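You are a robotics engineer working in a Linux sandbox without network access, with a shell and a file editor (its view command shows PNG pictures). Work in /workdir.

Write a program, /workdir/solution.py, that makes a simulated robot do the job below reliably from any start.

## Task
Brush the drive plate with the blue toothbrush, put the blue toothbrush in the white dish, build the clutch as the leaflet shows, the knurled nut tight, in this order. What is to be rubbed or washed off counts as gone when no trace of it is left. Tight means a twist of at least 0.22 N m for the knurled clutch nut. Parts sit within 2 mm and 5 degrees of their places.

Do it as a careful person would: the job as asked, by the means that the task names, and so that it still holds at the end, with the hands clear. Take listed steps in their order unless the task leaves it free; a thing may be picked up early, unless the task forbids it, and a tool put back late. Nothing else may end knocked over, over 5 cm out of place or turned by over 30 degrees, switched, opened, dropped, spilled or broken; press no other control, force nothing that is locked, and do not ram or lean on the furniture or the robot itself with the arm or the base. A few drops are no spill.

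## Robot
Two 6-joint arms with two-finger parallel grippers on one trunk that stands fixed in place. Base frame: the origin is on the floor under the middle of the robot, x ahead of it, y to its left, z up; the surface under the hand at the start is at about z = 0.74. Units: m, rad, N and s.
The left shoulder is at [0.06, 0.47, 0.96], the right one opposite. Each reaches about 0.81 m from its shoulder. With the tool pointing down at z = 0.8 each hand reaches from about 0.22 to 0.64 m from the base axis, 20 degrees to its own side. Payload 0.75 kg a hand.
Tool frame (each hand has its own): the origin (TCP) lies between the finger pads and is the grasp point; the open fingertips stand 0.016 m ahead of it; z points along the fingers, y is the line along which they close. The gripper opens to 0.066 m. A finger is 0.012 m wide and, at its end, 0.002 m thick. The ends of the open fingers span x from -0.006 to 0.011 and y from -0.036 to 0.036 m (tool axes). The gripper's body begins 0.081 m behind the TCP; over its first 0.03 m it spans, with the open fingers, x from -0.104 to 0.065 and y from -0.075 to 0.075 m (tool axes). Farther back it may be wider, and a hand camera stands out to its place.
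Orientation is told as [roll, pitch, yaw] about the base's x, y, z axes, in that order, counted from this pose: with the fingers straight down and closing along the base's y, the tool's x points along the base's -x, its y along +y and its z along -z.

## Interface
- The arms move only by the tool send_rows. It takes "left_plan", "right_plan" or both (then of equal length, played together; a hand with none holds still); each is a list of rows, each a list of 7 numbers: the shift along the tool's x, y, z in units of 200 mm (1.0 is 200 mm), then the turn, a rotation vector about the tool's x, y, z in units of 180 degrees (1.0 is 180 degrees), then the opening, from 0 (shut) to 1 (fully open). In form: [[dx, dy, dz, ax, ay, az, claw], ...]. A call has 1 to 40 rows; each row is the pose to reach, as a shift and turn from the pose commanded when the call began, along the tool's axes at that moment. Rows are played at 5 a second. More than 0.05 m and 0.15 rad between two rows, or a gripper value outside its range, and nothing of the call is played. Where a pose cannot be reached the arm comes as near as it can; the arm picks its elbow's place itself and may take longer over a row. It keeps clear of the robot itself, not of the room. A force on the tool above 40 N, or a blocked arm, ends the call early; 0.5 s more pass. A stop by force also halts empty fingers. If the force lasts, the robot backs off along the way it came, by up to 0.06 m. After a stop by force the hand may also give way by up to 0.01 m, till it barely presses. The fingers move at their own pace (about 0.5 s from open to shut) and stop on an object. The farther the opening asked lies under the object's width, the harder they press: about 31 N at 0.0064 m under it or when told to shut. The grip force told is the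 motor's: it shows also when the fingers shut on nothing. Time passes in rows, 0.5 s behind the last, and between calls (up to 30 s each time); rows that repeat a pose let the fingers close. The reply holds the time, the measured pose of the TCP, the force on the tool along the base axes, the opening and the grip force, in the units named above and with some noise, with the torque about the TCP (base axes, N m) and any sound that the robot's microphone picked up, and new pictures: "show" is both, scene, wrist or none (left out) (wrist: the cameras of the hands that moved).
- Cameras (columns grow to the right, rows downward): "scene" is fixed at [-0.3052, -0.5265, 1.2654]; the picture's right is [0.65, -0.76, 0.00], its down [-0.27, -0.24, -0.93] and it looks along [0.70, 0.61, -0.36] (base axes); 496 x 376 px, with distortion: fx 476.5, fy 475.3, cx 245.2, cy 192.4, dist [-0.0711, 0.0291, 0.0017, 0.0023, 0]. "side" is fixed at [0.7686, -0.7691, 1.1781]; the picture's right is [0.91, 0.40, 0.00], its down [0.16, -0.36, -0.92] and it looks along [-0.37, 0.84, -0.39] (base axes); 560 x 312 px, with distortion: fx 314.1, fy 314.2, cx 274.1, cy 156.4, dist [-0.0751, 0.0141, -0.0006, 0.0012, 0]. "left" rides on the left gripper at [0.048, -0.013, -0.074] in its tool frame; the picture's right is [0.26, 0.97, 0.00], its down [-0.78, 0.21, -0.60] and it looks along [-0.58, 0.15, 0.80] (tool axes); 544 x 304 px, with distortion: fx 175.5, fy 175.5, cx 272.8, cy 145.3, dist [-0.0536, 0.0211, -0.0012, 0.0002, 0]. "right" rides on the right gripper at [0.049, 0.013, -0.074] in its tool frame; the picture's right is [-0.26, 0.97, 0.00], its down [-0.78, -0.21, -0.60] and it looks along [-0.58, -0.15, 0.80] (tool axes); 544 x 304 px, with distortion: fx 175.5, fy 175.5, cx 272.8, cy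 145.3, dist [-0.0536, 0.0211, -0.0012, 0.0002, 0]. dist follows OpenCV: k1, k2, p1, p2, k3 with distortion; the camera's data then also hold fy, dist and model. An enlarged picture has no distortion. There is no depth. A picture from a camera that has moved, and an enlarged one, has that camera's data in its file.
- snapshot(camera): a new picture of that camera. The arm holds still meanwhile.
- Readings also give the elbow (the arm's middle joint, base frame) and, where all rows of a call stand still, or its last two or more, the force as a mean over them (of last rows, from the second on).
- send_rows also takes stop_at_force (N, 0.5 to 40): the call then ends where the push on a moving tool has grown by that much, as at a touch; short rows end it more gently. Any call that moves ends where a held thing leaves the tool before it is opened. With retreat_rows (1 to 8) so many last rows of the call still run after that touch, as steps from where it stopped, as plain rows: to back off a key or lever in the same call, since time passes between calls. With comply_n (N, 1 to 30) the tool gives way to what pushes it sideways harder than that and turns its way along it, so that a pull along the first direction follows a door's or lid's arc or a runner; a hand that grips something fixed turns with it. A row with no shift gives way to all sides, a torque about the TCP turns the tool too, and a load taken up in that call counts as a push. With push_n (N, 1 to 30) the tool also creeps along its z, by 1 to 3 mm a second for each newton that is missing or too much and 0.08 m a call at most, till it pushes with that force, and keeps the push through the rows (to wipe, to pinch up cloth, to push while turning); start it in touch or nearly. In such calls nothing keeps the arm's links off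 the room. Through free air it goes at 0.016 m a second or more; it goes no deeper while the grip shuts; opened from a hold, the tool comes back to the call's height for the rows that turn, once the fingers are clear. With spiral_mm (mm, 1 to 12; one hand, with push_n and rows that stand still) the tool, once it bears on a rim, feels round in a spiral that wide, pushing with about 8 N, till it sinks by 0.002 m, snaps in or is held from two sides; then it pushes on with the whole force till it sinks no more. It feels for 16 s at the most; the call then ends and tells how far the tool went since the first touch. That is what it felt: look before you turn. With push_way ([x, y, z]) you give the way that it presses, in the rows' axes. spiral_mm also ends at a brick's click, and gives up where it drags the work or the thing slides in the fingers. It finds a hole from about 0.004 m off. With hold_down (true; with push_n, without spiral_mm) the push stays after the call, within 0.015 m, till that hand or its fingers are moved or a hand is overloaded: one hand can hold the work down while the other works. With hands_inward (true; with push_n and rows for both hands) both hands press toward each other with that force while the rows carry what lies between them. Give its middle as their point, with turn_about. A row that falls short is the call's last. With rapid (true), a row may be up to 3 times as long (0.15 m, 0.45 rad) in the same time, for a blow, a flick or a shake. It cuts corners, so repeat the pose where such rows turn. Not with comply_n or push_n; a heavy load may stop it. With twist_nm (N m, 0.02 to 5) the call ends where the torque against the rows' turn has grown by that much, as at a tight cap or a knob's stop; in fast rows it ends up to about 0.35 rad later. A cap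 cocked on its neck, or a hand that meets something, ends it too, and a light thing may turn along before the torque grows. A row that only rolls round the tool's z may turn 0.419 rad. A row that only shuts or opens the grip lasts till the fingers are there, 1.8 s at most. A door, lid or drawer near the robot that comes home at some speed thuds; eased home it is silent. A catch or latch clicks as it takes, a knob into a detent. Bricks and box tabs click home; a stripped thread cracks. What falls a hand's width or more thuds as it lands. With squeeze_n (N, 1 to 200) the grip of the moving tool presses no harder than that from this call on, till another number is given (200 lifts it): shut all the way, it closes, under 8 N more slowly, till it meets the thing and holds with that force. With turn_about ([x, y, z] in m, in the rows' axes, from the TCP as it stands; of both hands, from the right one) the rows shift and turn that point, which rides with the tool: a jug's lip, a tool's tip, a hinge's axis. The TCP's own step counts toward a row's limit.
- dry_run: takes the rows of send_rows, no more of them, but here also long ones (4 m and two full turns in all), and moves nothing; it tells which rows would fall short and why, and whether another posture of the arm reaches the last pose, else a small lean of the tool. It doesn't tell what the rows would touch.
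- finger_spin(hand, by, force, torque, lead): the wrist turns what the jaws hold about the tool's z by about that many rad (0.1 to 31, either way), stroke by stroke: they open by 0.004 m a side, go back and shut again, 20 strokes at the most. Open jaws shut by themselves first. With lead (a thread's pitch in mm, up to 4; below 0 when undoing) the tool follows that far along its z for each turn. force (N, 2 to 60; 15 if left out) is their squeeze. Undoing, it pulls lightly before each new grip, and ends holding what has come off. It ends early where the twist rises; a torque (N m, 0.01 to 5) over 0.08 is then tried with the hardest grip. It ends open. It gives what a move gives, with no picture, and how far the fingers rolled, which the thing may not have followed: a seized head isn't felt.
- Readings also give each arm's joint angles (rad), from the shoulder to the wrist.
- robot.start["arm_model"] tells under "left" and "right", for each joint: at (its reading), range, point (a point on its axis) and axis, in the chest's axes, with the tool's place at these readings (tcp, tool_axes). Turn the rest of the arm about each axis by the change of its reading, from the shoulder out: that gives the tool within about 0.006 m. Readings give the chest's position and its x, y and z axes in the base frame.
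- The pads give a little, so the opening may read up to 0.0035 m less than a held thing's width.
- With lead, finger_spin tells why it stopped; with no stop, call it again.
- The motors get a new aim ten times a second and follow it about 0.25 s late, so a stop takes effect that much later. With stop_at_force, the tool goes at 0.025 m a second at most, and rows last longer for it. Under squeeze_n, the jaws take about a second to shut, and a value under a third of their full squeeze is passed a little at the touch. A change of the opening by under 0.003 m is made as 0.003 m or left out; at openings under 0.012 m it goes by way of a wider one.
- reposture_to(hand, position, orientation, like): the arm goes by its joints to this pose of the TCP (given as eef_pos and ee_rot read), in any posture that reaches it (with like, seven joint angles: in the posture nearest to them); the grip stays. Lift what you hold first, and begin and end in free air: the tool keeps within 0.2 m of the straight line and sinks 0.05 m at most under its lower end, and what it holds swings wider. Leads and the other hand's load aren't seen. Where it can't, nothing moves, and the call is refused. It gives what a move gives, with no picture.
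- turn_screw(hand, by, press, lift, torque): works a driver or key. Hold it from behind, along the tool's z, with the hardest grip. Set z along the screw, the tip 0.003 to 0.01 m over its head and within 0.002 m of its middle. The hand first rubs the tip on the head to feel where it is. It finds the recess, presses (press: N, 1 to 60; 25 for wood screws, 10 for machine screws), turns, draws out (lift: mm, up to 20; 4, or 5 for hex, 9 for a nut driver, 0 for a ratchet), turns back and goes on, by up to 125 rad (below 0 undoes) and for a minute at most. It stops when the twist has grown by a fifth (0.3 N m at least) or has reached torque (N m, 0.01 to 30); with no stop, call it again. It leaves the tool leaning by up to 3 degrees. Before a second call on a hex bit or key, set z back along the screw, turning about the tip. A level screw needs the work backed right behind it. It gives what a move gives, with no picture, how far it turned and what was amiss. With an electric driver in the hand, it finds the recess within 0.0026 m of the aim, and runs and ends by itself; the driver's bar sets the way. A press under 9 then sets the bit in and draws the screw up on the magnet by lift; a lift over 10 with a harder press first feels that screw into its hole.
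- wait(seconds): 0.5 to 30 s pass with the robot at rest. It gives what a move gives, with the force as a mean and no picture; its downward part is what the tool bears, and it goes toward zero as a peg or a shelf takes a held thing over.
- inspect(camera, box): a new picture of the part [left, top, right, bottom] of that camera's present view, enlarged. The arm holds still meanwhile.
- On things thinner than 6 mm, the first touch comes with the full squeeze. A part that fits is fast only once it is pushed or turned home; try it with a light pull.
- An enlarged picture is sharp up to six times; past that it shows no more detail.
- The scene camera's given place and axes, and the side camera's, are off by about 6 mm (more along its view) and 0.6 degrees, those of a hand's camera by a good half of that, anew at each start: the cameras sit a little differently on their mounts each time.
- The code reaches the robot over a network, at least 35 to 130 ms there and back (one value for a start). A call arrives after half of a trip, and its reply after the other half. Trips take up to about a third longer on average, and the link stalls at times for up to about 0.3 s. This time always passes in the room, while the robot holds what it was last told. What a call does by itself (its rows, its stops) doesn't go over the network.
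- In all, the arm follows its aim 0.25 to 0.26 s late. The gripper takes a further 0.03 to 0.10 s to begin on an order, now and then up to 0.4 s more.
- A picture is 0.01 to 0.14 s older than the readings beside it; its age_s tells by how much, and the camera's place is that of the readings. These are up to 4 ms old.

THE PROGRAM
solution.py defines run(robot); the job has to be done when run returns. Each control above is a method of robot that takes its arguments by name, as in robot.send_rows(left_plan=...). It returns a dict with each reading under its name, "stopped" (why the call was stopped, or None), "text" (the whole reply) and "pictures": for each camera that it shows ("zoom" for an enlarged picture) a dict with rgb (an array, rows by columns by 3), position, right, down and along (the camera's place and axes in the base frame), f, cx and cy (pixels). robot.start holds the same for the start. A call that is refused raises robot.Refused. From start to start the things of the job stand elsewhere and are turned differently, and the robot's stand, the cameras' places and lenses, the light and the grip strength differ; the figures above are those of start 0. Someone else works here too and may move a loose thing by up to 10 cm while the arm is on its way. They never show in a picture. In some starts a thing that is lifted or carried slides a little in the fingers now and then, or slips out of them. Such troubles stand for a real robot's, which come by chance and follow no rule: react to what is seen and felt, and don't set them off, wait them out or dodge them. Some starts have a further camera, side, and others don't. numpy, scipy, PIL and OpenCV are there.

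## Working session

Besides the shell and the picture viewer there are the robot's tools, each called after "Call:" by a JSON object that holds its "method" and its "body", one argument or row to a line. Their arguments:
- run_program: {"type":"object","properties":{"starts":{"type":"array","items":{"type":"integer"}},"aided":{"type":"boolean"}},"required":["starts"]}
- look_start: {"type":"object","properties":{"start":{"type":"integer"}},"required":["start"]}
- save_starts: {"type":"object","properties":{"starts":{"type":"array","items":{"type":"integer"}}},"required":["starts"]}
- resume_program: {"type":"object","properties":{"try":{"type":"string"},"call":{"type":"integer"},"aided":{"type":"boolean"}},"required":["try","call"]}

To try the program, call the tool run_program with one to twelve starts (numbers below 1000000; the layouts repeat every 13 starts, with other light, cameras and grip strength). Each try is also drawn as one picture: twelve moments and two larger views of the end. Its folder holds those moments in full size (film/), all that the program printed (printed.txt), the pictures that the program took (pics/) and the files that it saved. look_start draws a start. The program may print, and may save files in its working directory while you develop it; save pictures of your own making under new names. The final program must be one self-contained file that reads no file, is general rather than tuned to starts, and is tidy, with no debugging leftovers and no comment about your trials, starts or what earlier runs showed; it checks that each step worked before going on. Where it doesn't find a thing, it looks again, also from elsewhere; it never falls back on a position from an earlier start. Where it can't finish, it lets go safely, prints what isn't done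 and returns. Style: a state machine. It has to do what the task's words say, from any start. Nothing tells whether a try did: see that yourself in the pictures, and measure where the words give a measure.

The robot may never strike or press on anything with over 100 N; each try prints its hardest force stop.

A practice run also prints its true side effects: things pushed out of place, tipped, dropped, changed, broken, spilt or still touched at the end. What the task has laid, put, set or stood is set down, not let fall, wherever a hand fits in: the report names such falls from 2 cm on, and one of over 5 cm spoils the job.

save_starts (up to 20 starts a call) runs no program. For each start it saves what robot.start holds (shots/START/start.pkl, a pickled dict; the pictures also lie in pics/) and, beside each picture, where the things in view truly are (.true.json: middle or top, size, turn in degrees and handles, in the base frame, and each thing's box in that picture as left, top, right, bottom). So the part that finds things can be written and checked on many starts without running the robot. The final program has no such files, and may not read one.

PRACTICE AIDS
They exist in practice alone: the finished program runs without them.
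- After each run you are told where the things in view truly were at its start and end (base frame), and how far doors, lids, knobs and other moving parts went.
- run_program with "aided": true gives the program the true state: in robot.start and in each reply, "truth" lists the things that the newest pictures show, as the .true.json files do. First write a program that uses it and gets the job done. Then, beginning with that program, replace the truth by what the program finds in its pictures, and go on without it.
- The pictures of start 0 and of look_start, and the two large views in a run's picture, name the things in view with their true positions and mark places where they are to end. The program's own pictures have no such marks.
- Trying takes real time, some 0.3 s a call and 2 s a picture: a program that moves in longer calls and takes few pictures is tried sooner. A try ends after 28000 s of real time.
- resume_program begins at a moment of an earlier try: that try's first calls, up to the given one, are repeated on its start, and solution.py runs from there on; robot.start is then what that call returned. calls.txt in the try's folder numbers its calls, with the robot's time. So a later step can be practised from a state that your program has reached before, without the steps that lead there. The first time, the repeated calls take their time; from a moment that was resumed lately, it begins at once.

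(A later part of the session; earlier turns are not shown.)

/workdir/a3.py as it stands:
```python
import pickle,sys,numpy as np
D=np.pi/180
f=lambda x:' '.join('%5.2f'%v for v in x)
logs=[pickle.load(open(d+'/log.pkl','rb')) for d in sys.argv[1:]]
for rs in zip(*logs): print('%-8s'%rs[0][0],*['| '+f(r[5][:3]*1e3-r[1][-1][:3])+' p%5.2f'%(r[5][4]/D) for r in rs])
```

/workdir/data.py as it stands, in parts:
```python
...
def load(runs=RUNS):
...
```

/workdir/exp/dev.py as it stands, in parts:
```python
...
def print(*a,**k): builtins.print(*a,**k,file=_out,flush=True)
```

```bash
cd /workdir; cat > a5.py <<'E'
import pickle,sys,numpy as np
D=np.pi/180
f=lambda x:' '.join('%5.2f'%v for v in x)
log=pickle.load(open(sys.argv[1]+'/log.pkl','rb')); q0=log[0][3]
for r in log:
    j=np.array(r[7])[[0,1,3,4,5,6]]
    print('%-6s %5.1f'%(r[0],r[6]),f((r[3]-q0)[[0,1,2,4]]/D),'|',f((j-q0)[[0,1,2,4]]/D),'| xyz',f(r[5][:3]*1e3),'| tau',f(r[4][[1,2,4]]))
E
python3 a5.py runs/017_start17 | cut -c1-120 | sed -n '1,28p;44,75p'
```

```text
same    20.2  0.00  0.00  0.00  0.00 | -0.19  0.15  0.18  0.32 | xyz  2.33 -0.40  2.24 | tau  0.20  1.42  1.01
same    21.9  0.00  0.00  0.00  0.00 | -0.08  0.32  0.01  0.32 | xyz  1.73 -0.90  2.23 | tau  0.32  1.52  1.02
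same    23.5  0.00  0.00  0.00  0.00 | -0.19  0.15  0.01  0.43 | xyz  1.83 -0.59  1.23 | tau  0.27  1.47  0.98
same    25.2  0.00  0.00  0.00  0.00 | -0.19  0.15  0.06  0.43 | xyz  2.03 -0.10  1.73 | tau  0.14  1.39  1.00
same    26.8  0.00  0.00  0.00  0.00 | -0.19 -0.14  0.18  0.55 | xyz  3.04 -0.29  0.04 | tau  0.14  1.38  0.95
same    28.4  0.00  0.00  0.00  0.00 | -0.02 -0.37  0.41  0.60 | xyz  3.94 -1.49 -1.36 | tau  0.32  1.43  0.95
same    30.1  0.00  0.00  0.00  0.00 | -0.02  0.03  0.01  0.60 | xyz  2.24 -2.19 -0.27 | tau  0.53  1.74  1.08
same    31.8  0.00  0.00  0.00  0.00 | -0.31  0.03  0.01  0.60 | xyz  2.34  0.21  0.04 | tau  0.30  1.40  0.94
zero    33.0  0.00  0.00  0.00  0.00 | -0.31  0.03  0.01  0.60 | xyz  2.04  0.11  0.03 | tau  0.10  1.04  0.76
zero    34.2  0.00  0.00  0.00  0.00 | -0.31  0.03 -0.11  0.60 | xyz  1.84  0.11 -0.07 | tau  0.14  0.96  0.71
zero    35.5  0.00  0.00  0.00  0.00 | -0.31  0.03 -0.11  0.55 | xyz  1.34  0.01 -0.27 | tau  0.11  0.89  0.65
zero    36.7  0.00  0.00  0.00  0.00 | -0.31  0.03 -0.11  0.55 | xyz  1.14  0.01 -0.27 | tau -0.03  0.79  0.59
zero    38.0  0.00  0.00  0.00  0.00 | -0.31  0.03 -0.11  0.55 | xyz  1.04  0.01 -0.27 | tau -0.01  0.77  0.63
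st0     39.2 -0.00 -0.04  0.07 -0.03 | -0.19  0.03 -0.22  0.55 | xyz  0.94 -0.09 -0.27 | tau -0.11  0.64  0.54
st0     40.5 -0.00 -0.08  0.14 -0.05 | -0.19  0.15 -0.22  0.43 | xyz  0.44 -0.09 -0.17 | tau -0.17  0.31  0.37
st0     41.7 -0.00 -0.13  0.21 -0.08 | -0.19  0.15 -0.22  0.43 | xyz  0.54 -0.69  0.03 | tau -0.18  0.11  0.25
st0     43.0 -0.00 -0.17  0.28 -0.11 | -0.19  0.15 -0.22  0.43 | xyz  0.54 -0.69  0.13 | tau -0.17  0.13  0.24
st0     44.2 -0.00 -0.21  0.34 -0.13 | -0.19  0.15 -0.22  0.32 | xyz  0.34 -0.79  0.32 | tau -0.58 -0.54 -0.02
st0     45.5 -0.00 -0.25  0.41 -0.16 | -0.08  0.15  0.06  0.14 | xyz  1.13 -0.69  1.23 | tau -0.45 -0.81 -0.27
st0     46.7 -0.00 -0.29  0.48 -0.19 | -0.08  0.15  0.06  0.14 | xyz  1.33 -0.79  1.33 | tau -0.29 -0.46 -0.12
st0     48.0 -0.00 -0.34  0.55 -0.21 | -0.08  0.15  0.18  0.14 | xyz  1.83 -1.40  1.83 | tau -0.51 -1.10 -0.49
st0     49.2 -0.00 -0.38  0.62 -0.24 | -0.08  0.15  0.18  0.14 | xyz  2.03 -1.50  1.93 | tau -0.32 -0.85 -0.36
st0     50.4 -0.00 -0.42  0.69 -0.27 | -0.08  0.15  0.29  0.03 | xyz  2.33 -1.50  2.23 | tau -0.46 -1.09 -0.51
st0     51.7 -0.00 -0.46  0.76 -0.29 | -0.08  0.15  0.46  0.03 | xyz  2.92 -1.50  2.94 | tau -0.48 -1.30 -0.61
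st0     52.9 -0.00 -0.50  0.83 -0.32 | -0.08  0.15  0.46  0.03 | xyz  3.12 -1.50  3.04 | tau -0.41 -1.19 -0.63
st0     54.2 -0.00 -0.55  0.89 -0.35 | -0.02  0.15  0.58  0.03 | xyz  3.62 -1.60  3.54 | tau -0.37 -1.21 -0.60
st0     55.4 -0.00 -0.59  0.96 -0.37 | -0.02  0.03  0.69  0.03 | xyz  3.82 -1.60  3.64 | tau -0.20 -1.13 -0.63
back    57.1  0.00  0.00  0.00  0.00 | -0.08 -0.25  0.41  0.43 | xyz  3.84 -1.29  0.24 | tau  0.15  1.37  0.96
st2     77.5  0.00 -0.02 -0.02  0.04 | -0.08 -0.08  0.58  0.03 | xyz  3.62 -1.00  2.64 | tau  0.35  1.54  0.99
st2     78.7  0.00 -0.04 -0.04  0.08 | -0.02  0.03  0.41  0.03 | xyz  2.53 -1.60  1.93 | tau  0.37  1.51  0.87
st2     80.0  0.00 -0.06 -0.06  0.12 | -0.02  0.03  0.41  0.03 | xyz  2.33 -1.60  1.83 | tau  0.25  1.27  0.68
st2     81.2  0.00 -0.08 -0.07  0.16 | -0.02  0.03  0.18  0.14 | xyz  1.73 -1.69  1.23 | tau  0.37  1.46  0.78
st2     82.5  0.00 -0.11 -0.09  0.20 | -0.02  0.03  0.06  0.20 | xyz  1.83 -1.69  1.13 | tau  0.41  1.49  0.77
st2     83.7  0.00 -0.13 -0.11  0.24 | -0.02  0.03  0.06  0.20 | xyz  1.63 -1.79  0.93 | tau  0.43  1.49  0.78
st2     85.0  0.00 -0.15 -0.13  0.28 | -0.02  0.03  0.06  0.20 | xyz  1.53 -1.79  0.93 | tau  0.29  0.99  0.52
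st2     86.2  0.00 -0.17 -0.15  0.32 | -0.02  0.03  0.01  0.43 | xyz  1.53 -1.79  0.53 | tau  0.39  1.41  0.75
st2     87.5  0.00 -0.19 -0.17  0.36 | -0.02  0.03  0.01  0.43 | xyz  1.43 -1.89  0.53 | tau -0.03  0.14  0.16
st2     88.8  0.00 -0.21 -0.19  0.40 | -0.02  0.15  0.01  0.43 | xyz  1.43 -1.89  0.53 | tau  0.01  0.28  0.22
st2     90.0  0.00 -0.23 -0.21  0.44 | -0.02  0.15 -0.11  0.43 | xyz  1.33 -1.89  0.53 | tau  0.13  0.51  0.32
st2     91.2  0.00 -0.25 -0.23  0.48 | -0.02  0.15 -0.11  0.43 | xyz  1.33 -1.99  0.53 | tau  0.15  0.49  0.32
st2     92.5  0.00 -0.27 -0.25  0.52 | -0.02  0.15 -0.11  0.43 | xyz  1.23 -1.99  0.43 | tau  0.18  0.64  0.27
st2     93.8  0.00 -0.29 -0.26  0.56 | -0.02  0.15 -0.11  0.43 | xyz  1.13 -1.99  0.33 | tau  0.04  0.31  0.14
back    95.4  0.00  0.00  0.00  0.00 | -0.02 -0.14  0.06  0.60 | xyz  2.54 -2.09 -0.57 | tau  0.26  1.47  1.01
st4     96.6  0.00  0.06 -0.10  0.14 | -0.02 -0.14  0.06  0.60 | xyz  2.24 -2.09 -0.67 | tau  0.24  1.47  1.00
st4     97.9  0.00  0.12 -0.19  0.27 | -0.02 -0.08  0.01  0.60 | xyz  2.04 -2.09 -0.67 | tau  0.07  0.77  0.59
st4     99.1  0.00  0.18 -0.29  0.41 | -0.02 -0.08  0.01  0.43 | xyz  1.54 -1.99 -0.87 | tau -0.05  0.39  0.36
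st4    100.4  0.00  0.24 -0.39  0.55 | -0.02  0.03  0.01  0.55 | xyz  1.54 -2.09  0.03 | tau  0.33  1.58  0.91
st4    101.6  0.00  0.29 -0.48  0.69 | -0.02  0.03 -0.11  0.55 | xyz  1.44 -2.09 -0.07 | tau  0.07  1.06  0.69
st4    102.8  0.00  0.35 -0.58  0.82 | -0.02  0.03 -0.11  0.55 | xyz  1.24 -2.09 -0.07 | tau  0.14  1.02  0.61
st4    104.1  0.00  0.41 -0.68  0.96 | -0.02  0.03 -0.11  0.55 | xyz  1.24 -2.19  0.03 | tau -0.24  0.46  0.42
st4    105.3  0.00  0.47 -0.77  1.10 | -0.02  0.26 -0.22  0.95 | xyz  2.63 -2.70  1.03 | tau  0.35  1.52  0.85
st4    106.6  0.00  0.53 -0.87  1.24 | -0.02  0.32 -0.22  0.95 | xyz  2.63 -2.80  1.83 | tau  0.27  1.47  0.89
st4    107.8  0.00  0.59 -0.97  1.37 | -0.02  0.44 -0.40  1.00 | xyz  1.63 -2.79  1.43 | tau  0.33  1.49  0.82
st4    109.1  0.00  0.65 -1.06  1.51 | -0.02  0.66 -0.51  1.00 | xyz  1.82 -2.70  2.33 | tau  0.23  1.51  0.89
st4    110.3  0.00  0.71 -1.16  1.65 | -0.02  0.66 -0.51  1.00 | xyz  1.62 -2.70  2.33 | tau  0.29  1.43  0.79
st4    111.6  0.00  0.77 -1.26  1.78 | -0.02  0.66 -0.62  1.29 | xyz  1.92 -2.70  2.23 | tau  0.37  1.55  0.84
st4    112.8  0.00  0.83 -1.35  1.92 | -0.02  0.84 -0.91  1.69 | xyz  1.73 -2.70  2.13 | tau  0.44  1.76  0.96
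back   114.5  0.00  0.00  0.00  0.00 |  0.09  0.03  0.29  0.20 | xyz  2.63 -3.10  1.53 | tau  0.25  1.36  0.93
```

```bash
cd /workdir; python3 a3.py runs/019_start2 runs/019_start17 runs/019_start31 | cut -c1-110; python3 a5.py runs/018_start17 | cut -c1-120 | sed -n '1,3p;11,14p;23,26p;35,37p;46,48p;58,80p'
```

```text
back     |  3.06 -0.80  2.11 p 0.73 |  2.13 -0.10  1.43 p 0.39 |  3.59 -2.40  1.71 p 0.73
0.02x25  |  2.66 -0.40  1.55 p 0.62 |  1.53 -1.49  1.08 p 0.22 |  1.50 -2.10  0.34 p 0.39
0.02x25  |  2.16 -1.40  1.09 p 0.50 |  1.53 -1.19  0.72 p 0.10 |  1.30 -1.60  0.09 p 0.27
0.02x25  |  1.96 -1.20  0.84 p 0.39 |  1.63 -0.89  0.47 p 0.10 |  1.30 -1.20 -0.16 p 0.27
0.02x25  |  1.96 -0.90  0.69 p 0.39 |  1.43 -1.19  0.42 p 0.10 |  1.50 -0.70 -0.31 p 0.27
0.02x25  |  2.16 -1.20  0.83 p 0.39 |  1.72 -1.89  0.76 p 0.10 |  1.19 -0.40 -0.07 p 0.27
0.02x25  |  2.15 -0.90  1.78 p 0.50 |  1.72 -1.59  0.51 p 0.10 |  0.99 -0.30  0.28 p 0.27
0.02x25  |  1.55 -0.60  1.13 p 0.27 |  1.62 -2.99  0.05 p-0.01 |  1.09 -0.50  0.13 p 0.27
0.02x25  |  1.65 -1.30  0.67 p 0.27 |  1.62 -2.19  0.50 p 0.10 |  1.09 -0.70  0.28 p 0.27
home     | -0.95 -4.20  4.88 p 0.50 |  0.01 -4.90  5.32 p 0.50 | -1.62 -3.30  4.38 p 0.50
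back     |  3.96 -1.90  3.21 p 0.67 |  3.22 -1.10  2.64 p 0.45 |  1.70 -2.30  0.20 p 0.50
0.05x12  |  2.76 -1.20  1.98 p 0.39 |  2.43 -1.30  1.41 p 0.22 |  1.40 -1.90 -0.23 p 0.39
0.05x12  |  2.86 -0.90  1.96 p 0.39 |  2.33 -1.40  0.99 p 0.22 |  1.60 -1.40 -0.55 p 0.39
0.05x12  |  2.86 -0.60  1.33 p 0.39 |  2.02 -1.09  0.86 p 0.10 |  2.10 -0.80 -0.37 p 0.39
0.05x12  |  2.75 -1.50  1.91 p 0.39 |  1.92 -1.30  1.34 p 0.22 |  2.19 -0.90  0.11 p 0.50
0.05x12  |  2.15 -1.10  1.68 p 0.39 |  1.72 -1.70  0.81 p 0.10 |  1.69 -0.70  0.28 p 0.39
0.05x12  |  2.15 -0.70  1.16 p 0.27 |  2.12 -1.00  1.09 p 0.22 |  1.49 -0.50  0.06 p 0.39
0.05x12  |  2.35 -1.00  0.53 p 0.27 |  2.21 -2.40  0.96 p 0.22 |  1.69 -0.10 -0.26 p 0.39
0.05x12  |  3.04 -1.40  2.11 p 0.50 |  2.41 -1.90  0.74 p 0.22 |  1.88 -1.20  0.42 p 0.39
0.05x12  |  2.64 -1.20  1.39 p 0.39 |  1.91 -1.20  1.02 p 0.22 |  1.98 -0.60  0.19 p 0.39
0.05x12  |  2.24 -1.50  1.16 p 0.33 |  2.21 -1.50  0.39 p 0.22 |  1.38 -0.50  0.27 p 0.39
home     |  0.13 -4.21  8.39 p 1.02 |  0.10 -3.20  7.62 p 0.79 | -1.53 -3.29  6.58 p 0.85
back     |  4.67 -2.30  1.01 p 0.67 |  4.63  0.40  0.65 p 0.39 |  2.10 -0.70 -0.10 p 0.68
0.1x6    |  3.37 -1.90  0.88 p 0.50 |  2.73 -1.59 -0.09 p 0.22 |  1.50 -0.20 -0.53 p 0.39
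0.1x6    |  3.57 -1.30  0.36 p 0.50 |  2.53 -1.10  1.19 p 0.27 |  1.80 -0.60 -0.35 p 0.39
0.1x6    |  3.36 -0.90  1.04 p 0.50 |  2.73 -0.60  0.67 p 0.27 |  2.20 -0.80 -0.67 p 0.39
0.1x6    |  3.56 -0.70  0.61 p 0.50 |  2.22 -1.30  0.84 p 0.27 |  2.39 -0.50  0.51 p 0.50
0.1x6    |  3.35 -1.40  1.49 p 0.50 |  2.32 -0.69  0.41 p 0.22 |  2.59  0.00 -0.11 p 0.50
0.1x6    |  3.15 -1.30  1.26 p 0.50 |  1.52 -1.89  0.19 p 0.10 |  2.19  0.40  0.06 p 0.50
0.1x6    |  2.35 -0.80  0.83 p 0.39 |  1.92 -2.29  0.36 p 0.22 |  2.59 -0.30 -0.56 p 0.39
0.1x6    |  2.75 -0.40  0.61 p 0.39 |  2.22 -1.79 -0.06 p 0.22 |  2.98 -0.90  0.32 p 0.62
0.1x6    |  2.75 -1.40  0.59 p 0.39 |  2.71 -1.50  1.32 p 0.27 |  3.08 -0.80  0.00 p 0.50
0.1x6    |  3.04 -1.00  1.17 p 0.50 |  2.81 -1.00  0.70 p 0.27 |  3.28 -0.70 -0.12 p 0.50
home     |  1.03 -4.31  8.59 p 1.13 | -2.09 -3.50  5.11 p 0.39 | -1.23 -3.60  5.58 p 0.79
back     |  3.97 -3.00  1.31 p 0.73 |  1.82 -2.10  2.23 p 0.39 |  1.50 -0.20 -0.01 p 0.62
0.6x1    |  3.76 -2.50  1.18 p 0.73 |  1.13 -1.50  1.60 p 0.27 |  1.20  0.30 -0.43 p 0.50
0.6x1    |  3.56 -1.70  1.26 p 0.62 |  1.53 -0.99  1.18 p 0.27 |  1.60  0.40 -0.45 p 0.62
0.6x1    |  3.96 -1.50  1.14 p 0.62 |  1.92 -1.10  1.76 p 0.39 |  2.09 -0.30  0.53 p 0.73
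0.6x1    |  2.56 -1.20  0.91 p 0.50 |  2.31 -1.40  2.34 p 0.39 |  2.39  0.30  0.01 p 0.62
0.6x1    |  2.96 -1.60  0.48 p 0.50 |  2.71 -0.80  1.92 p 0.39 |  2.39 -0.40 -0.01 p 0.62
0.6x1    |  3.15 -1.30  0.96 p 0.62 |  3.01 -1.10  1.29 p 0.39 |  2.79  0.00 -0.43 p 0.62
0.6x1    |  3.35 -1.00  0.74 p 0.62 |  2.41 -1.80  0.97 p 0.27 |  2.28 -0.10  0.64 p 0.73
0.6x1    |  3.55 -1.40  0.52 p 0.50 |  2.51 -0.90  1.24 p 0.27 |  2.58 -0.90  0.62 p 0.73
0.6x1    |  3.85 -0.80  0.99 p 0.62 |  3.20 -1.90  1.72 p 0.39 |  1.98 -0.80  0.49 p 0.62
0.6x1    |  3.04 -1.10  0.97 p 0.50 |  1.61 -1.40  0.29 p 0.16 |  2.38 -0.60  0.07 p 0.62
0.6x1    |  2.94 -0.60  0.94 p 0.50 |  2.30 -0.70  1.07 p 0.27 |  2.68 -1.30 -0.05 p 0.62
0.6x1    |  2.84 -1.40  0.92 p 0.50 |  2.30 -1.00  0.55 p 0.16 |  3.08 -0.80 -0.57 p 0.62
0.6x1    |  2.53 -0.80  0.89 p 0.50 |  1.70 -1.10  0.42 p 0.16 |  2.48 -0.30 -0.49 p 0.50
0.6x1    |  2.93 -1.20  0.57 p 0.50 |  1.50 -1.10 -0.11 p 0.10 |  2.18 -1.00 -0.62 p 0.50
home     |  0.73 -3.11  8.19 p 1.19 | -0.41 -4.90  7.91 p 0.90 | -0.53 -2.89  6.89 p 1.08
back     |  3.37 -1.30  0.41 p 0.67 |  1.64 -3.89 -0.77 p 0.39 |  3.01 -2.20 -1.90 p 0.68
2x1      |  2.86 -0.70  0.39 p 0.62 |  2.62 -1.80  1.02 p 0.39 |  3.00 -0.90 -0.91 p 0.56
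2x1      |  2.36 -0.90 -0.32 p 0.50 |  2.62 -2.40  0.61 p 0.33 |  2.69 -1.20 -0.92 p 0.56
2x1      |  3.15 -1.00 -0.13 p 0.50 |  2.41 -3.10  0.09 p 0.33 |  3.38 -0.20 -0.22 p 0.67
2x1      |  3.33 -0.40  0.76 p 0.56 |  2.80 -1.40  0.98 p 0.39 |  2.88 -0.80 -0.23 p 0.67
2x1      |  3.92 -1.80  1.04 p 0.73 |  2.69 -1.70  0.67 p 0.33 |  3.17 -0.40 -0.24 p 0.67
2x1      |  3.32 -1.50  0.23 p 0.50 |  3.58 -0.90  0.46 p 0.33 |  2.66  0.00  0.35 p 0.67
2x1      |  2.31 -1.90  0.91 p 0.50 |  2.98 -1.20 -0.05 p 0.33 |  2.36 -0.20 -0.36 p 0.50
2x1      |  2.90 -0.80  1.00 p 0.50 |  2.37 -1.50  0.03 p 0.22 |  3.55 -0.20 -0.36 p 0.62
2x1      |  2.49 -1.70  0.48 p 0.39 |  2.27 -1.00 -1.28 p 0.10 |  3.55  0.51 -0.27 p 0.62
2x1      |  2.88 -1.80  0.57 p 0.39 |  3.56 -0.40 -0.79 p 0.33 |  3.04  0.01 -0.18 p 0.62
home     | -0.46 -2.50  7.09 p 1.02 |  1.70 -1.90  6.93 p 1.02 | -1.23 -1.80  6.18 p 1.02
back     |  5.86 -2.00  2.02 p 0.73 |  1.84 -1.79 -1.47 p 0.22 |  2.90 -1.30  0.40 p 0.73
0.6x3    |  3.16 -0.80  1.03 p 0.33 |  3.04 -2.29 -1.24 p 0.39 |  2.69 -0.20  0.53 p 0.67
0.6x3    |  2.75 -1.30  1.46 p 0.39 |  4.12 -0.60 -0.40 p 0.33 |  3.39 -0.50 -0.43 p 0.62
0.6x3    |  2.25 -0.90  0.49 p 0.22 |  3.31 -1.20  0.52 p 0.33 |  3.18 -1.50  0.20 p 0.62
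0.6x3    |  2.54 -0.80  0.72 p 0.33 |  2.70 -0.60  0.55 p 0.33 |  3.58 -0.90 -0.46 p 0.62
0.6x3    |  2.63 -0.80  0.54 p 0.33 |  2.89 -0.80  0.98 p 0.39 |  2.68 -1.00 -0.94 p 0.39
0.6x3    |  1.22 -0.60  1.27 p 0.33 |  1.79 -0.30  1.10 p 0.33 |  1.97 -1.00 -0.31 p 0.45
0.6x3    |  2.32 -1.00  0.20 p 0.33 |  1.98  0.10  0.93 p 0.33 |  2.26 -0.50 -0.17 p 0.45
0.6x3    |  3.10 -1.40  1.23 p 0.39 |  3.17 -0.50  0.86 p 0.39 |  2.76 -0.30 -0.34 p 0.45
home     | -0.07 -4.11  8.49 p 1.02 |  1.19 -4.21  9.52 p 1.13 | -0.84 -3.29  7.28 p 1.08
centre  22.2  0.00  0.00  0.00  0.00 |  0.21  0.32  0.29  0.20 | xyz  2.92 -3.10  3.73 | tau  0.20  0.38  0.22
zero    23.5  0.00  0.00  0.00  0.00 |  0.21  0.32  0.29  0.20 | xyz  2.82 -3.00  3.73 | tau  0.10  0.14  0.09
zero    24.7  0.00  0.00  0.00  0.00 |  0.21  0.32  0.29  0.20 | xyz  2.82 -3.00  3.63 | tau  0.20  0.19  0.09
zero    34.8  0.00  0.00  0.00  0.00 |  0.09  0.26  0.29  0.14 | xyz  2.52 -3.00  3.53 | tau -0.08 -0.24 -0.08
tiny1   36.2 -0.00 -0.00  0.00 -0.00 |  0.09  0.26  0.29  0.14 | xyz  2.52 -3.00  3.53 | tau  0.03 -0.11 -0.03
tiny1   37.4  0.00  0.00  0.00  0.00 |  0.09  0.26  0.29  0.14 | xyz  2.52 -3.00  3.53 | tau -0.04 -0.21 -0.11
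tiny1   38.7 -0.00 -0.00  0.00 -0.00 |  0.09  0.26  0.29  0.14 | xyz  2.52 -3.00  3.53 | tau -0.03 -0.13 -0.04
tiny1   50.0  0.00  0.00  0.00  0.00 |  0.09  0.26  0.29  0.03 | xyz  2.42 -3.00  3.53 | tau -0.03  0.06  0.08
tiny6   52.3  0.00  0.00  0.00  0.00 |  0.09  0.26  0.29  0.03 | xyz  2.42 -3.00  3.43 | tau  0.02 -0.06 -0.04
tiny6   54.6  0.00  0.00  0.00  0.00 |  0.09  0.26  0.29  0.03 | xyz  2.42 -3.00  3.43 | tau -0.07 -0.13 -0.07
tiny6   56.9  0.00  0.00  0.00  0.00 |  0.09  0.26  0.29  0.03 | xyz  2.42 -3.00  3.43 | tau -0.03 -0.05 -0.02
tiny6   77.1  0.00  0.00  0.00  0.00 |  0.09  0.26  0.29  0.03 | xyz  2.32 -3.10  3.23 | tau  0.01 -0.03 -0.02
rot     78.4  0.00  0.00  0.00 -0.00 |  0.09  0.26  0.29  0.03 | xyz  2.22 -3.10  3.13 | tau  0.23  0.78  0.38
rot     79.6  0.00  0.00  0.00  0.00 |  0.09  0.26  0.29  0.03 | xyz  2.12 -3.00  3.03 | tau  0.28  0.80  0.37
rot     90.9  0.00  0.00  0.00 -0.00 |  0.09  0.32  0.06  0.03 | xyz  1.12 -3.00  2.63 | tau  0.06  0.57  0.36
rot     92.2  0.00  0.00  0.00  0.00 |  0.09  0.32  0.01  0.14 | xyz  0.92 -3.00  2.52 | tau  0.22  1.14  0.64
half    93.5 -0.00  0.04  0.04 -0.08 |  0.09  0.32  0.01  0.14 | xyz  0.72 -3.00  2.42 | tau  0.29  1.18  0.64
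half   105.9 -0.00  0.04  0.04 -0.08 |  0.09  0.32  0.01  0.14 | xyz  0.82 -2.80  2.72 | tau  0.03  0.14  0.09
half   107.2  0.00  0.00  0.00  0.00 |  0.09  0.32  0.01  0.14 | xyz  0.72 -2.80  2.72 | tau  0.23  0.23  0.00
two    108.4 -0.00  0.17  0.15 -0.32 |  0.09  0.32  0.01  0.14 | xyz  0.82 -2.80  2.62 | tau -0.12 -0.01  0.05
two    109.7  0.00  0.00  0.00  0.00 |  0.09  0.32  0.01  0.14 | xyz  0.82 -2.70  2.72 | tau -0.10 -0.34 -0.24
two    110.9 -0.00  0.17  0.15 -0.32 |  0.09  0.32  0.01  0.03 | xyz  0.72 -2.70  2.82 | tau -0.46 -0.77 -0.27
two    112.2  0.00  0.00  0.00  0.00 |  0.09  0.32  0.01  0.03 | xyz  0.72 -2.70  3.12 | tau -0.10 -0.26 -0.20
two    113.4 -0.00  0.17  0.15 -0.32 |  0.09  0.32  0.01  0.03 | xyz  0.72 -2.70  3.12 | tau -0.18 -0.01  0.13
two    114.7  0.00  0.00  0.00  0.00 |  0.09  0.32  0.01  0.03 | xyz  0.82 -2.70  3.22 | tau -0.06 -0.42 -0.34
two    115.9 -0.00  0.17  0.15 -0.32 |  0.09  0.32  0.18 -0.08 | xyz  1.12 -2.60  3.63 | tau -0.25 -0.84 -0.38
two    117.4  0.00  0.00  0.00  0.00 |  0.09  0.32  0.18 -0.08 | xyz  1.22 -2.60  3.73 | tau  0.04  0.01 -0.07
two    118.6 -0.00  0.17  0.15 -0.32 |  0.09  0.32  0.18 -0.08 | xyz  1.22 -2.60  3.73 | tau -0.05  0.33  0.31
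two    119.9  0.00  0.00  0.00  0.00 |  0.09  0.32  0.18 -0.08 | xyz  1.12 -2.60  3.73 | tau  0.20  0.64  0.35
two    121.1 -0.00  0.17  0.15 -0.32 |  0.09  0.32  0.18 -0.08 | xyz  1.02 -2.60  3.73 | tau -0.07  0.43  0.39
two    122.4  0.00  0.00  0.00  0.00 |  0.09  0.44  0.18 -0.08 | xyz  1.12 -2.60  3.73 | tau  0.32  0.73  0.30
long0  125.5  0.00  0.00  0.00  0.00 |  0.09  0.44  0.06  0.03 | xyz  0.92 -2.60  3.52 | tau  0.20  0.64  0.31
long0  128.5  0.00  0.00  0.00  0.00 |  0.09  0.44  0.06  0.03 | xyz  0.82 -2.60  3.42 | tau  0.26  0.48  0.17
long0  131.6  0.00  0.00  0.00  0.00 |  0.09  0.44  0.01  0.03 | xyz  0.62 -2.60  3.32 | tau  0.14  0.44  0.22
long0  134.6  0.00  0.00  0.00  0.00 |  0.09  0.44  0.01  0.03 | xyz  0.72 -2.70  3.22 | tau  0.09  0.47  0.29
long0  137.7  0.00  0.00  0.00  0.00 |  0.09  0.44  0.01  0.03 | xyz  0.62 -2.70  3.22 | tau  0.00  0.38  0.25
long0  140.7  0.00  0.00  0.00  0.00 |  0.09  0.44 -0.11  0.03 | xyz  0.52 -2.70  3.22 | tau -0.04  0.28  0.18
long0  143.8  0.00  0.00  0.00  0.00 |  0.09  0.44 -0.11  0.03 | xyz  0.42 -2.70  3.22 | tau  0.02  0.22  0.13
long0  146.8  0.00  0.00  0.00  0.00 |  0.09  0.44 -0.11  0.03 | xyz  0.42 -2.70  3.22 | tau -0.05  0.22  0.16
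```

```bash
cd /workdir; cat runs/020_start2/out.txt | cut -c1-200 | sed -n 6,112p; grep "in hand spring" runs/020_start0/out.txt | head -16
```

```text
gauge [-8.44 -6.18  0.08]
== friction disc tilt 0 66.2
 sight friction disc 0.37 0.94 218 innov [ 0.92  3.56  1.27 -0.06 -0.51 -0.4 ]
 sight friction disc 0.48 0.91 162 innov [0.35 0.19 1.09 0.74 0.13 0.3 ]
  pre [ 1.2  -0.14 -1.06]
  at grasp [ 2.21 -0.68  2.44] [-6.4  1.5  1.1]
  closed [ 3.06 -1.3   3.26] 0.0 25.6
  lifted 0.0 None
 in hand friction disc 0.12 0.14 19 innov [-1.49 -2.39  0.52  0.05 -0.27  1.07] width 0.0
 in hand friction disc 0.11 0.28 37 innov [ 2.83 -0.76  0.19  0.22 -0.51 -5.5 ] width 0.0
 in hand friction disc 0.11 0.15 19 innov [-0.2   0.1  -0.   -0.04 -0.01  0.03] width 0.0
  target 0.80 93 [ 1.42 -1.16  0.05 -0.02 -0.16  0.07]
  side [-0.9   0.43  0.  ]
  hover [ 2.1   0.38 58.19  1.5   2.69 -0.43] [ 1.6 -2.4  1.1]
  dipped [ 0.02 -2.56 53.52  1.18  2.87 -0.18] [ 6.  -3.3 -1.8]
  pulled [-0.49 -2.14 53.38  1.3   2.83 -0.23] [ 4.9 -4.4 -2.6]
  TRUTH friction disc []
  down [-0.13 -1.62 53.18  1.4   2.63  0.02] [-0.7  0.   1.2]
  TRUTH friction disc []
  open [-0.58 -1.84 53.1   1.38  2.76  0.01] [ 1.9 -1.3 -1.4]
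  TRUTH friction disc []
  TRUTH friction disc []
 sight friction disc 0.32 0.52 80 innov [-0.25  0.7   0.84 -0.13 -0.    0.12]
== steel disc tilt 0.45 105.3
 sight steel disc 0.60 0.94 264 innov [ 1.92 -1.73 -0.46 -0.38 -0.12 -0.92]
 sight steel disc 0.59 0.95 216 innov [-0.22 -0.15 -0.3   0.02  0.07  0.  ]
  pre [-1.5   0.96 -4.77]
  at grasp [ 0.88 -0.11  2.78] [ 9.1 -8.7  0.4]
  closed [1.77 0.73 3.56] 0.0166 33.5
  lifted 0.0 stopped in row 4 (left hand): the held thing left the tool; the commanded pose is now the measured one
 in hand steel disc 0.10 0.14 24 innov [-2.34  1.96  0.17 -0.15 -0.09  7.51] width 0.0
 in hand steel disc 0.11 0.21 37 innov [-5.2  -1.04 -0.94  1.41  1.91  6.76] width 0.0
 in hand steel disc 0.04 0.06 10 innov [ 0.59 -0.21  0.21  0.13 -0.11  0.06] width 0.0
  target 0.55 46 [ 0.33 -0.74  0.2  -0.06  0.02  0.01]
  side [-0.56  0.83  0.  ]
  hover [ 0.93 -0.95 57.43  2.29  1.44 -0.08] [-3.2  1.7  1.9]
  dipped [-0.39 -1.61 52.84  2.44  1.62  0.  ] [ 1.8 -0.7  2.3]
  pulled [-0.12 -0.54 53.04  2.3   1.44 -0.18] [-2.6  1.4  1.7]
  TRUTH steel disc []
  down [-1.31 -1.63 48.9   2.26  1.5   0.02] [-1.5  2.1  0.9]
  TRUTH steel disc []
  open [-1.64 -1.34 48.65  2.34  1.88  0.23] [-1.4  0.4  0.6]
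  TRUTH steel disc []
  TRUTH steel disc []
 sight steel disc 0.32 0.54 48 innov [-3.27 -3.34 -0.46 -0.07  0.09 -0.2 ]
== friction disc tilt 0 149.3
 sight friction disc 0.28 0.96 207 innov [ 2.63  6.6   0.25  0.01 -0.63 -0.83]
 sight friction disc 0.49 0.92 165 innov [ 0.36  0.14  0.22 -0.41  0.3   0.24]
  pre [ 0.4   1.05 -2.96]
  at grasp [ 1.94  0.77 -0.12] [-4.4 -0.2  2.2]
  closed [3.32 1.13 0.54] 0.0165 32.5
  lifted 0.0165 None
 in hand friction disc 0.13 0.98 125 innov [-2.93  4.7   0.34  0.12  0.48  8.17] width 0.0165
 in hand friction disc 0.52 0.91 117 innov [ 0.05 -0.07  0.13  0.04  0.09  0.  ] width 0.0165
 in hand friction disc 0.48 0.95 121 innov [-0.04  0.04 -0.12  0.19  0.01  0.08] width 0.0165
  target 0.76 50 [ 1.19 -1.19  0.19 -0.07 -0.14 -0.05]
  side [-0.96 -0.3   0.  ]
  hover [ 1.46  1.08 59.36 -0.79  3.01 -0.04] [-6.   3.9  0.2]
  dipped [ 1.89  0.08 54.5  -0.81  3.08 -0.12] [ 1.9 -0.8  3.4]
  pulled [ 1.72 -0.05 53.78 -0.69  3.11 -0.16] [ 2.  -1.9  3.9]
  TRUTH friction disc [([-2.0, -1.0, 56.0], -136.0, 2)]
  down [ 1.65  0.02 53.68 -0.69  3.11 -0.16] [1.2 0.3 8.6]
  TRUTH friction disc [([-2.0, -1.0, 56.0], -136.0, 2)]
  open [ 1.85 -1.02 53.99 -0.85  2.83 -0.12] [ 2.1 -1.6  0.3]
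  TRUTH friction disc [([0.0, 1.0, 48.0], -136.0, 0)]
  TRUTH friction disc [([0.0, 1.0, 48.0], -136.0, 0)]
 sight friction disc 0.26 0.43 75 innov [ 0.84  0.55 -0.47 -0.07 -0.02 -0.16]
== plate 189.4
 sight drive plate 0.37 0.88 267 innov [-0.88 -1.05  0.45 -0.62  0.08 -0.99]
 sight drive plate 0.43 0.84 237 innov [ 0.   -0.05 -0.02 -0.52  0.08  0.02]
  pre [ 1.07 -0.81 -1.42]
  at grasp [ 1.46 -2.29  2.58] [-4.4  6.7  1.4]
  closed [ 1.75 -1.98  2.73] 0.0285 33.4
  lifted 0.0283 None
 in hand drive plate 0.35 0.75 169 innov [ 0.42  0.24  0.04  0.08 -0.35 -1.76] width 0.0283
 in hand drive plate 0.38 0.55 125 innov [ 0.04 -0.01 -0.04  0.06 -0.1  -0.02] width 0.0283
  target 1.00 1 [ 0.12 -0.05  0.04 -0.   -0.01 -0.  ]
  hover [  0.96   0.75 106.32   0.38  -0.17   0.16] [-5.5  3.8 -2.8]
  stud [ 0.86  0.66 97.6   0.47 -0.23  0.22] [ 0.8 -1.  -1.1]
  down 0.09 [ 0.49  0.25 92.61  0.4  -0.14  0.14] [ 1.2 -0.3 -1.3]
  down 0.085 [ 0.86  0.27 88.01  0.4  -0.13  0.16] [ 0.8 -0.7 -0.5]
  down 0.08 [ 0.77  0.6  83.59  0.54 -0.33  0.2 ] [ 0.6  0.  -0.1]
  down 0.07 [ 0.7   0.7  73.2   0.43 -0.27  0.26] [ 0.5 -0.6  0.2]
  down 0.064 [ 0.67  1.04 67.1   0.44 -0.26  0.29] [ 1.4 -1.3 -1.5]
  down 0.058 [ 0.74  1.18 61.    0.45 -0.25  0.33] [ 1.2 -1.1 -0.6]
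  seat [ 0.81  1.41 55.7   0.45 -0.23  0.47] [ 0.9 -0.7 -1.2]
  TRUTH drive plate [([0.0, 0.0, 73.0], -89.0, 1)]
  TRUTH drive plate [([0.0, 0.0, 69.0], -89.0, 0)]
 sight drive plate 0.30 0.84 267 innov [ 0.65  0.8  -3.45 -0.51  0.16 -0.19]
== spring 0 238.0
 sight spring 0.34 0.94 77 innov [ 5.05 -4.71 -0.42 -0.05  0.05 -0.09]
 sight spring 0.45 0.88 73 innov [-0.2   0.22  0.14 -0.02  0.05  0.03]
  pre [ 0.79  2.21 -2.19]
  at grasp [3.91 1.35 1.32] [-2.4 -0.7  1.9]
  closed [5.43 2.74 1.26] 0.0102 33.0
  lifted 0.0102 None
 in hand spring 0.38 0.90 46 innov [ 2.64  0.77 -0.04 -0.19 -0.14  0.  ] width 0.0102
 trial wiggle 0 0
 in hand spring 0.34 0.79 40 innov [ 0.02 -0.06  0.11 -0.07  0.15  0.  ] width 0.0102
  target 0.60 12 [-0.28  0.58 -0.05  0.04  0.01 -0.37]
  hover [ 1.97 -0.22  8.07] [-1.8  1.5  0. ] 
  press [ 0.5  -0.06  4.95] [-1.5  0.5  1.3] 
  wiggle 1 [-0.71  0.26  1.79] [ 7.3 -6.4 -1.3] 
  more [-1.03  0.37 -1.34] [-1.9  1.1  1.7] 
  TRUTH spring []
  TRUTH clutch spring [([-3.0, -37.0, 61.0], -18.0, 0)]
== spring 1 300.9
 in hand spring 0.32 0.75 32 innov [ 1.35  1.83  0.17  0.3  -0.2  -0.  ] width 0.0104
 in hand spring 0.32 0.79 34 innov [ 0.01  0.05  0.03  0.2  -0.02 -0.  ] width 0.0104
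 in hand spring 0.32 0.79 34 innov [-0.07 -0.03  0.01 -0.04  0.08 -0.  ] width 0.0104
 in hand spring 0.31 0.80 36 innov [ 0.03 -0.1  -0.06 -0.23  0.05 -0.  ] width 0.0104
 in hand spring 0.28 0.86 38 innov [ 0.01 -0.03 -0.04 -0.15  0.07 -0.  ] width 0.0104
 in hand spring 0.29 0.82 36 innov [-0.02 -0.01  0.04 -0.01  0.09 -0.  ] width 0.0104
 in hand spring 0.35 0.79 24 innov [ 0.02  0.1   0.06  0.16 -0.06 -0.  ] width 0.0104
 in hand spring 0.36 0.84 37 innov [ 0.19  1.64 -0.01 -0.26  0.11 -0.  ] width 0.0104
 in hand spring 0.34 0.87 38 innov [-0.07  0.02  0.03  0.08  0.15  0.  ] width 0.0104
 in hand spring 0.35 0.91 40 innov [ 0.   -0.04 -0.02 -0.05 -0.05  0.  ] width 0.0104
 in hand spring 0.36 0.84 37 innov [ 0.07 -0.06 -0.05 -0.2  -0.12 -0.  ] width 0.0104
 in hand spring 0.37 0.90 40 innov [ 0.02 -0.03 -0.01 -0.16  0.03 -0.  ] width 0.0104
 in hand spring 0.35 0.92 42 innov [-0.02 -0.02  0.    0.09 -0.02  0.  ] width 0.0104
 in hand spring 0.31 0.84 37 innov [0.   0.08 0.05 0.08 0.03 0.  ] width 0.0104
 in hand spring 0.40 0.87 45 innov [-1.66 -1.35  0.31  0.21  0.19  0.  ] width 0.0104
 in hand spring 0.34 0.80 42 innov [0.   0.05 0.07 0.07 0.02 0.  ] width 0.0104
```

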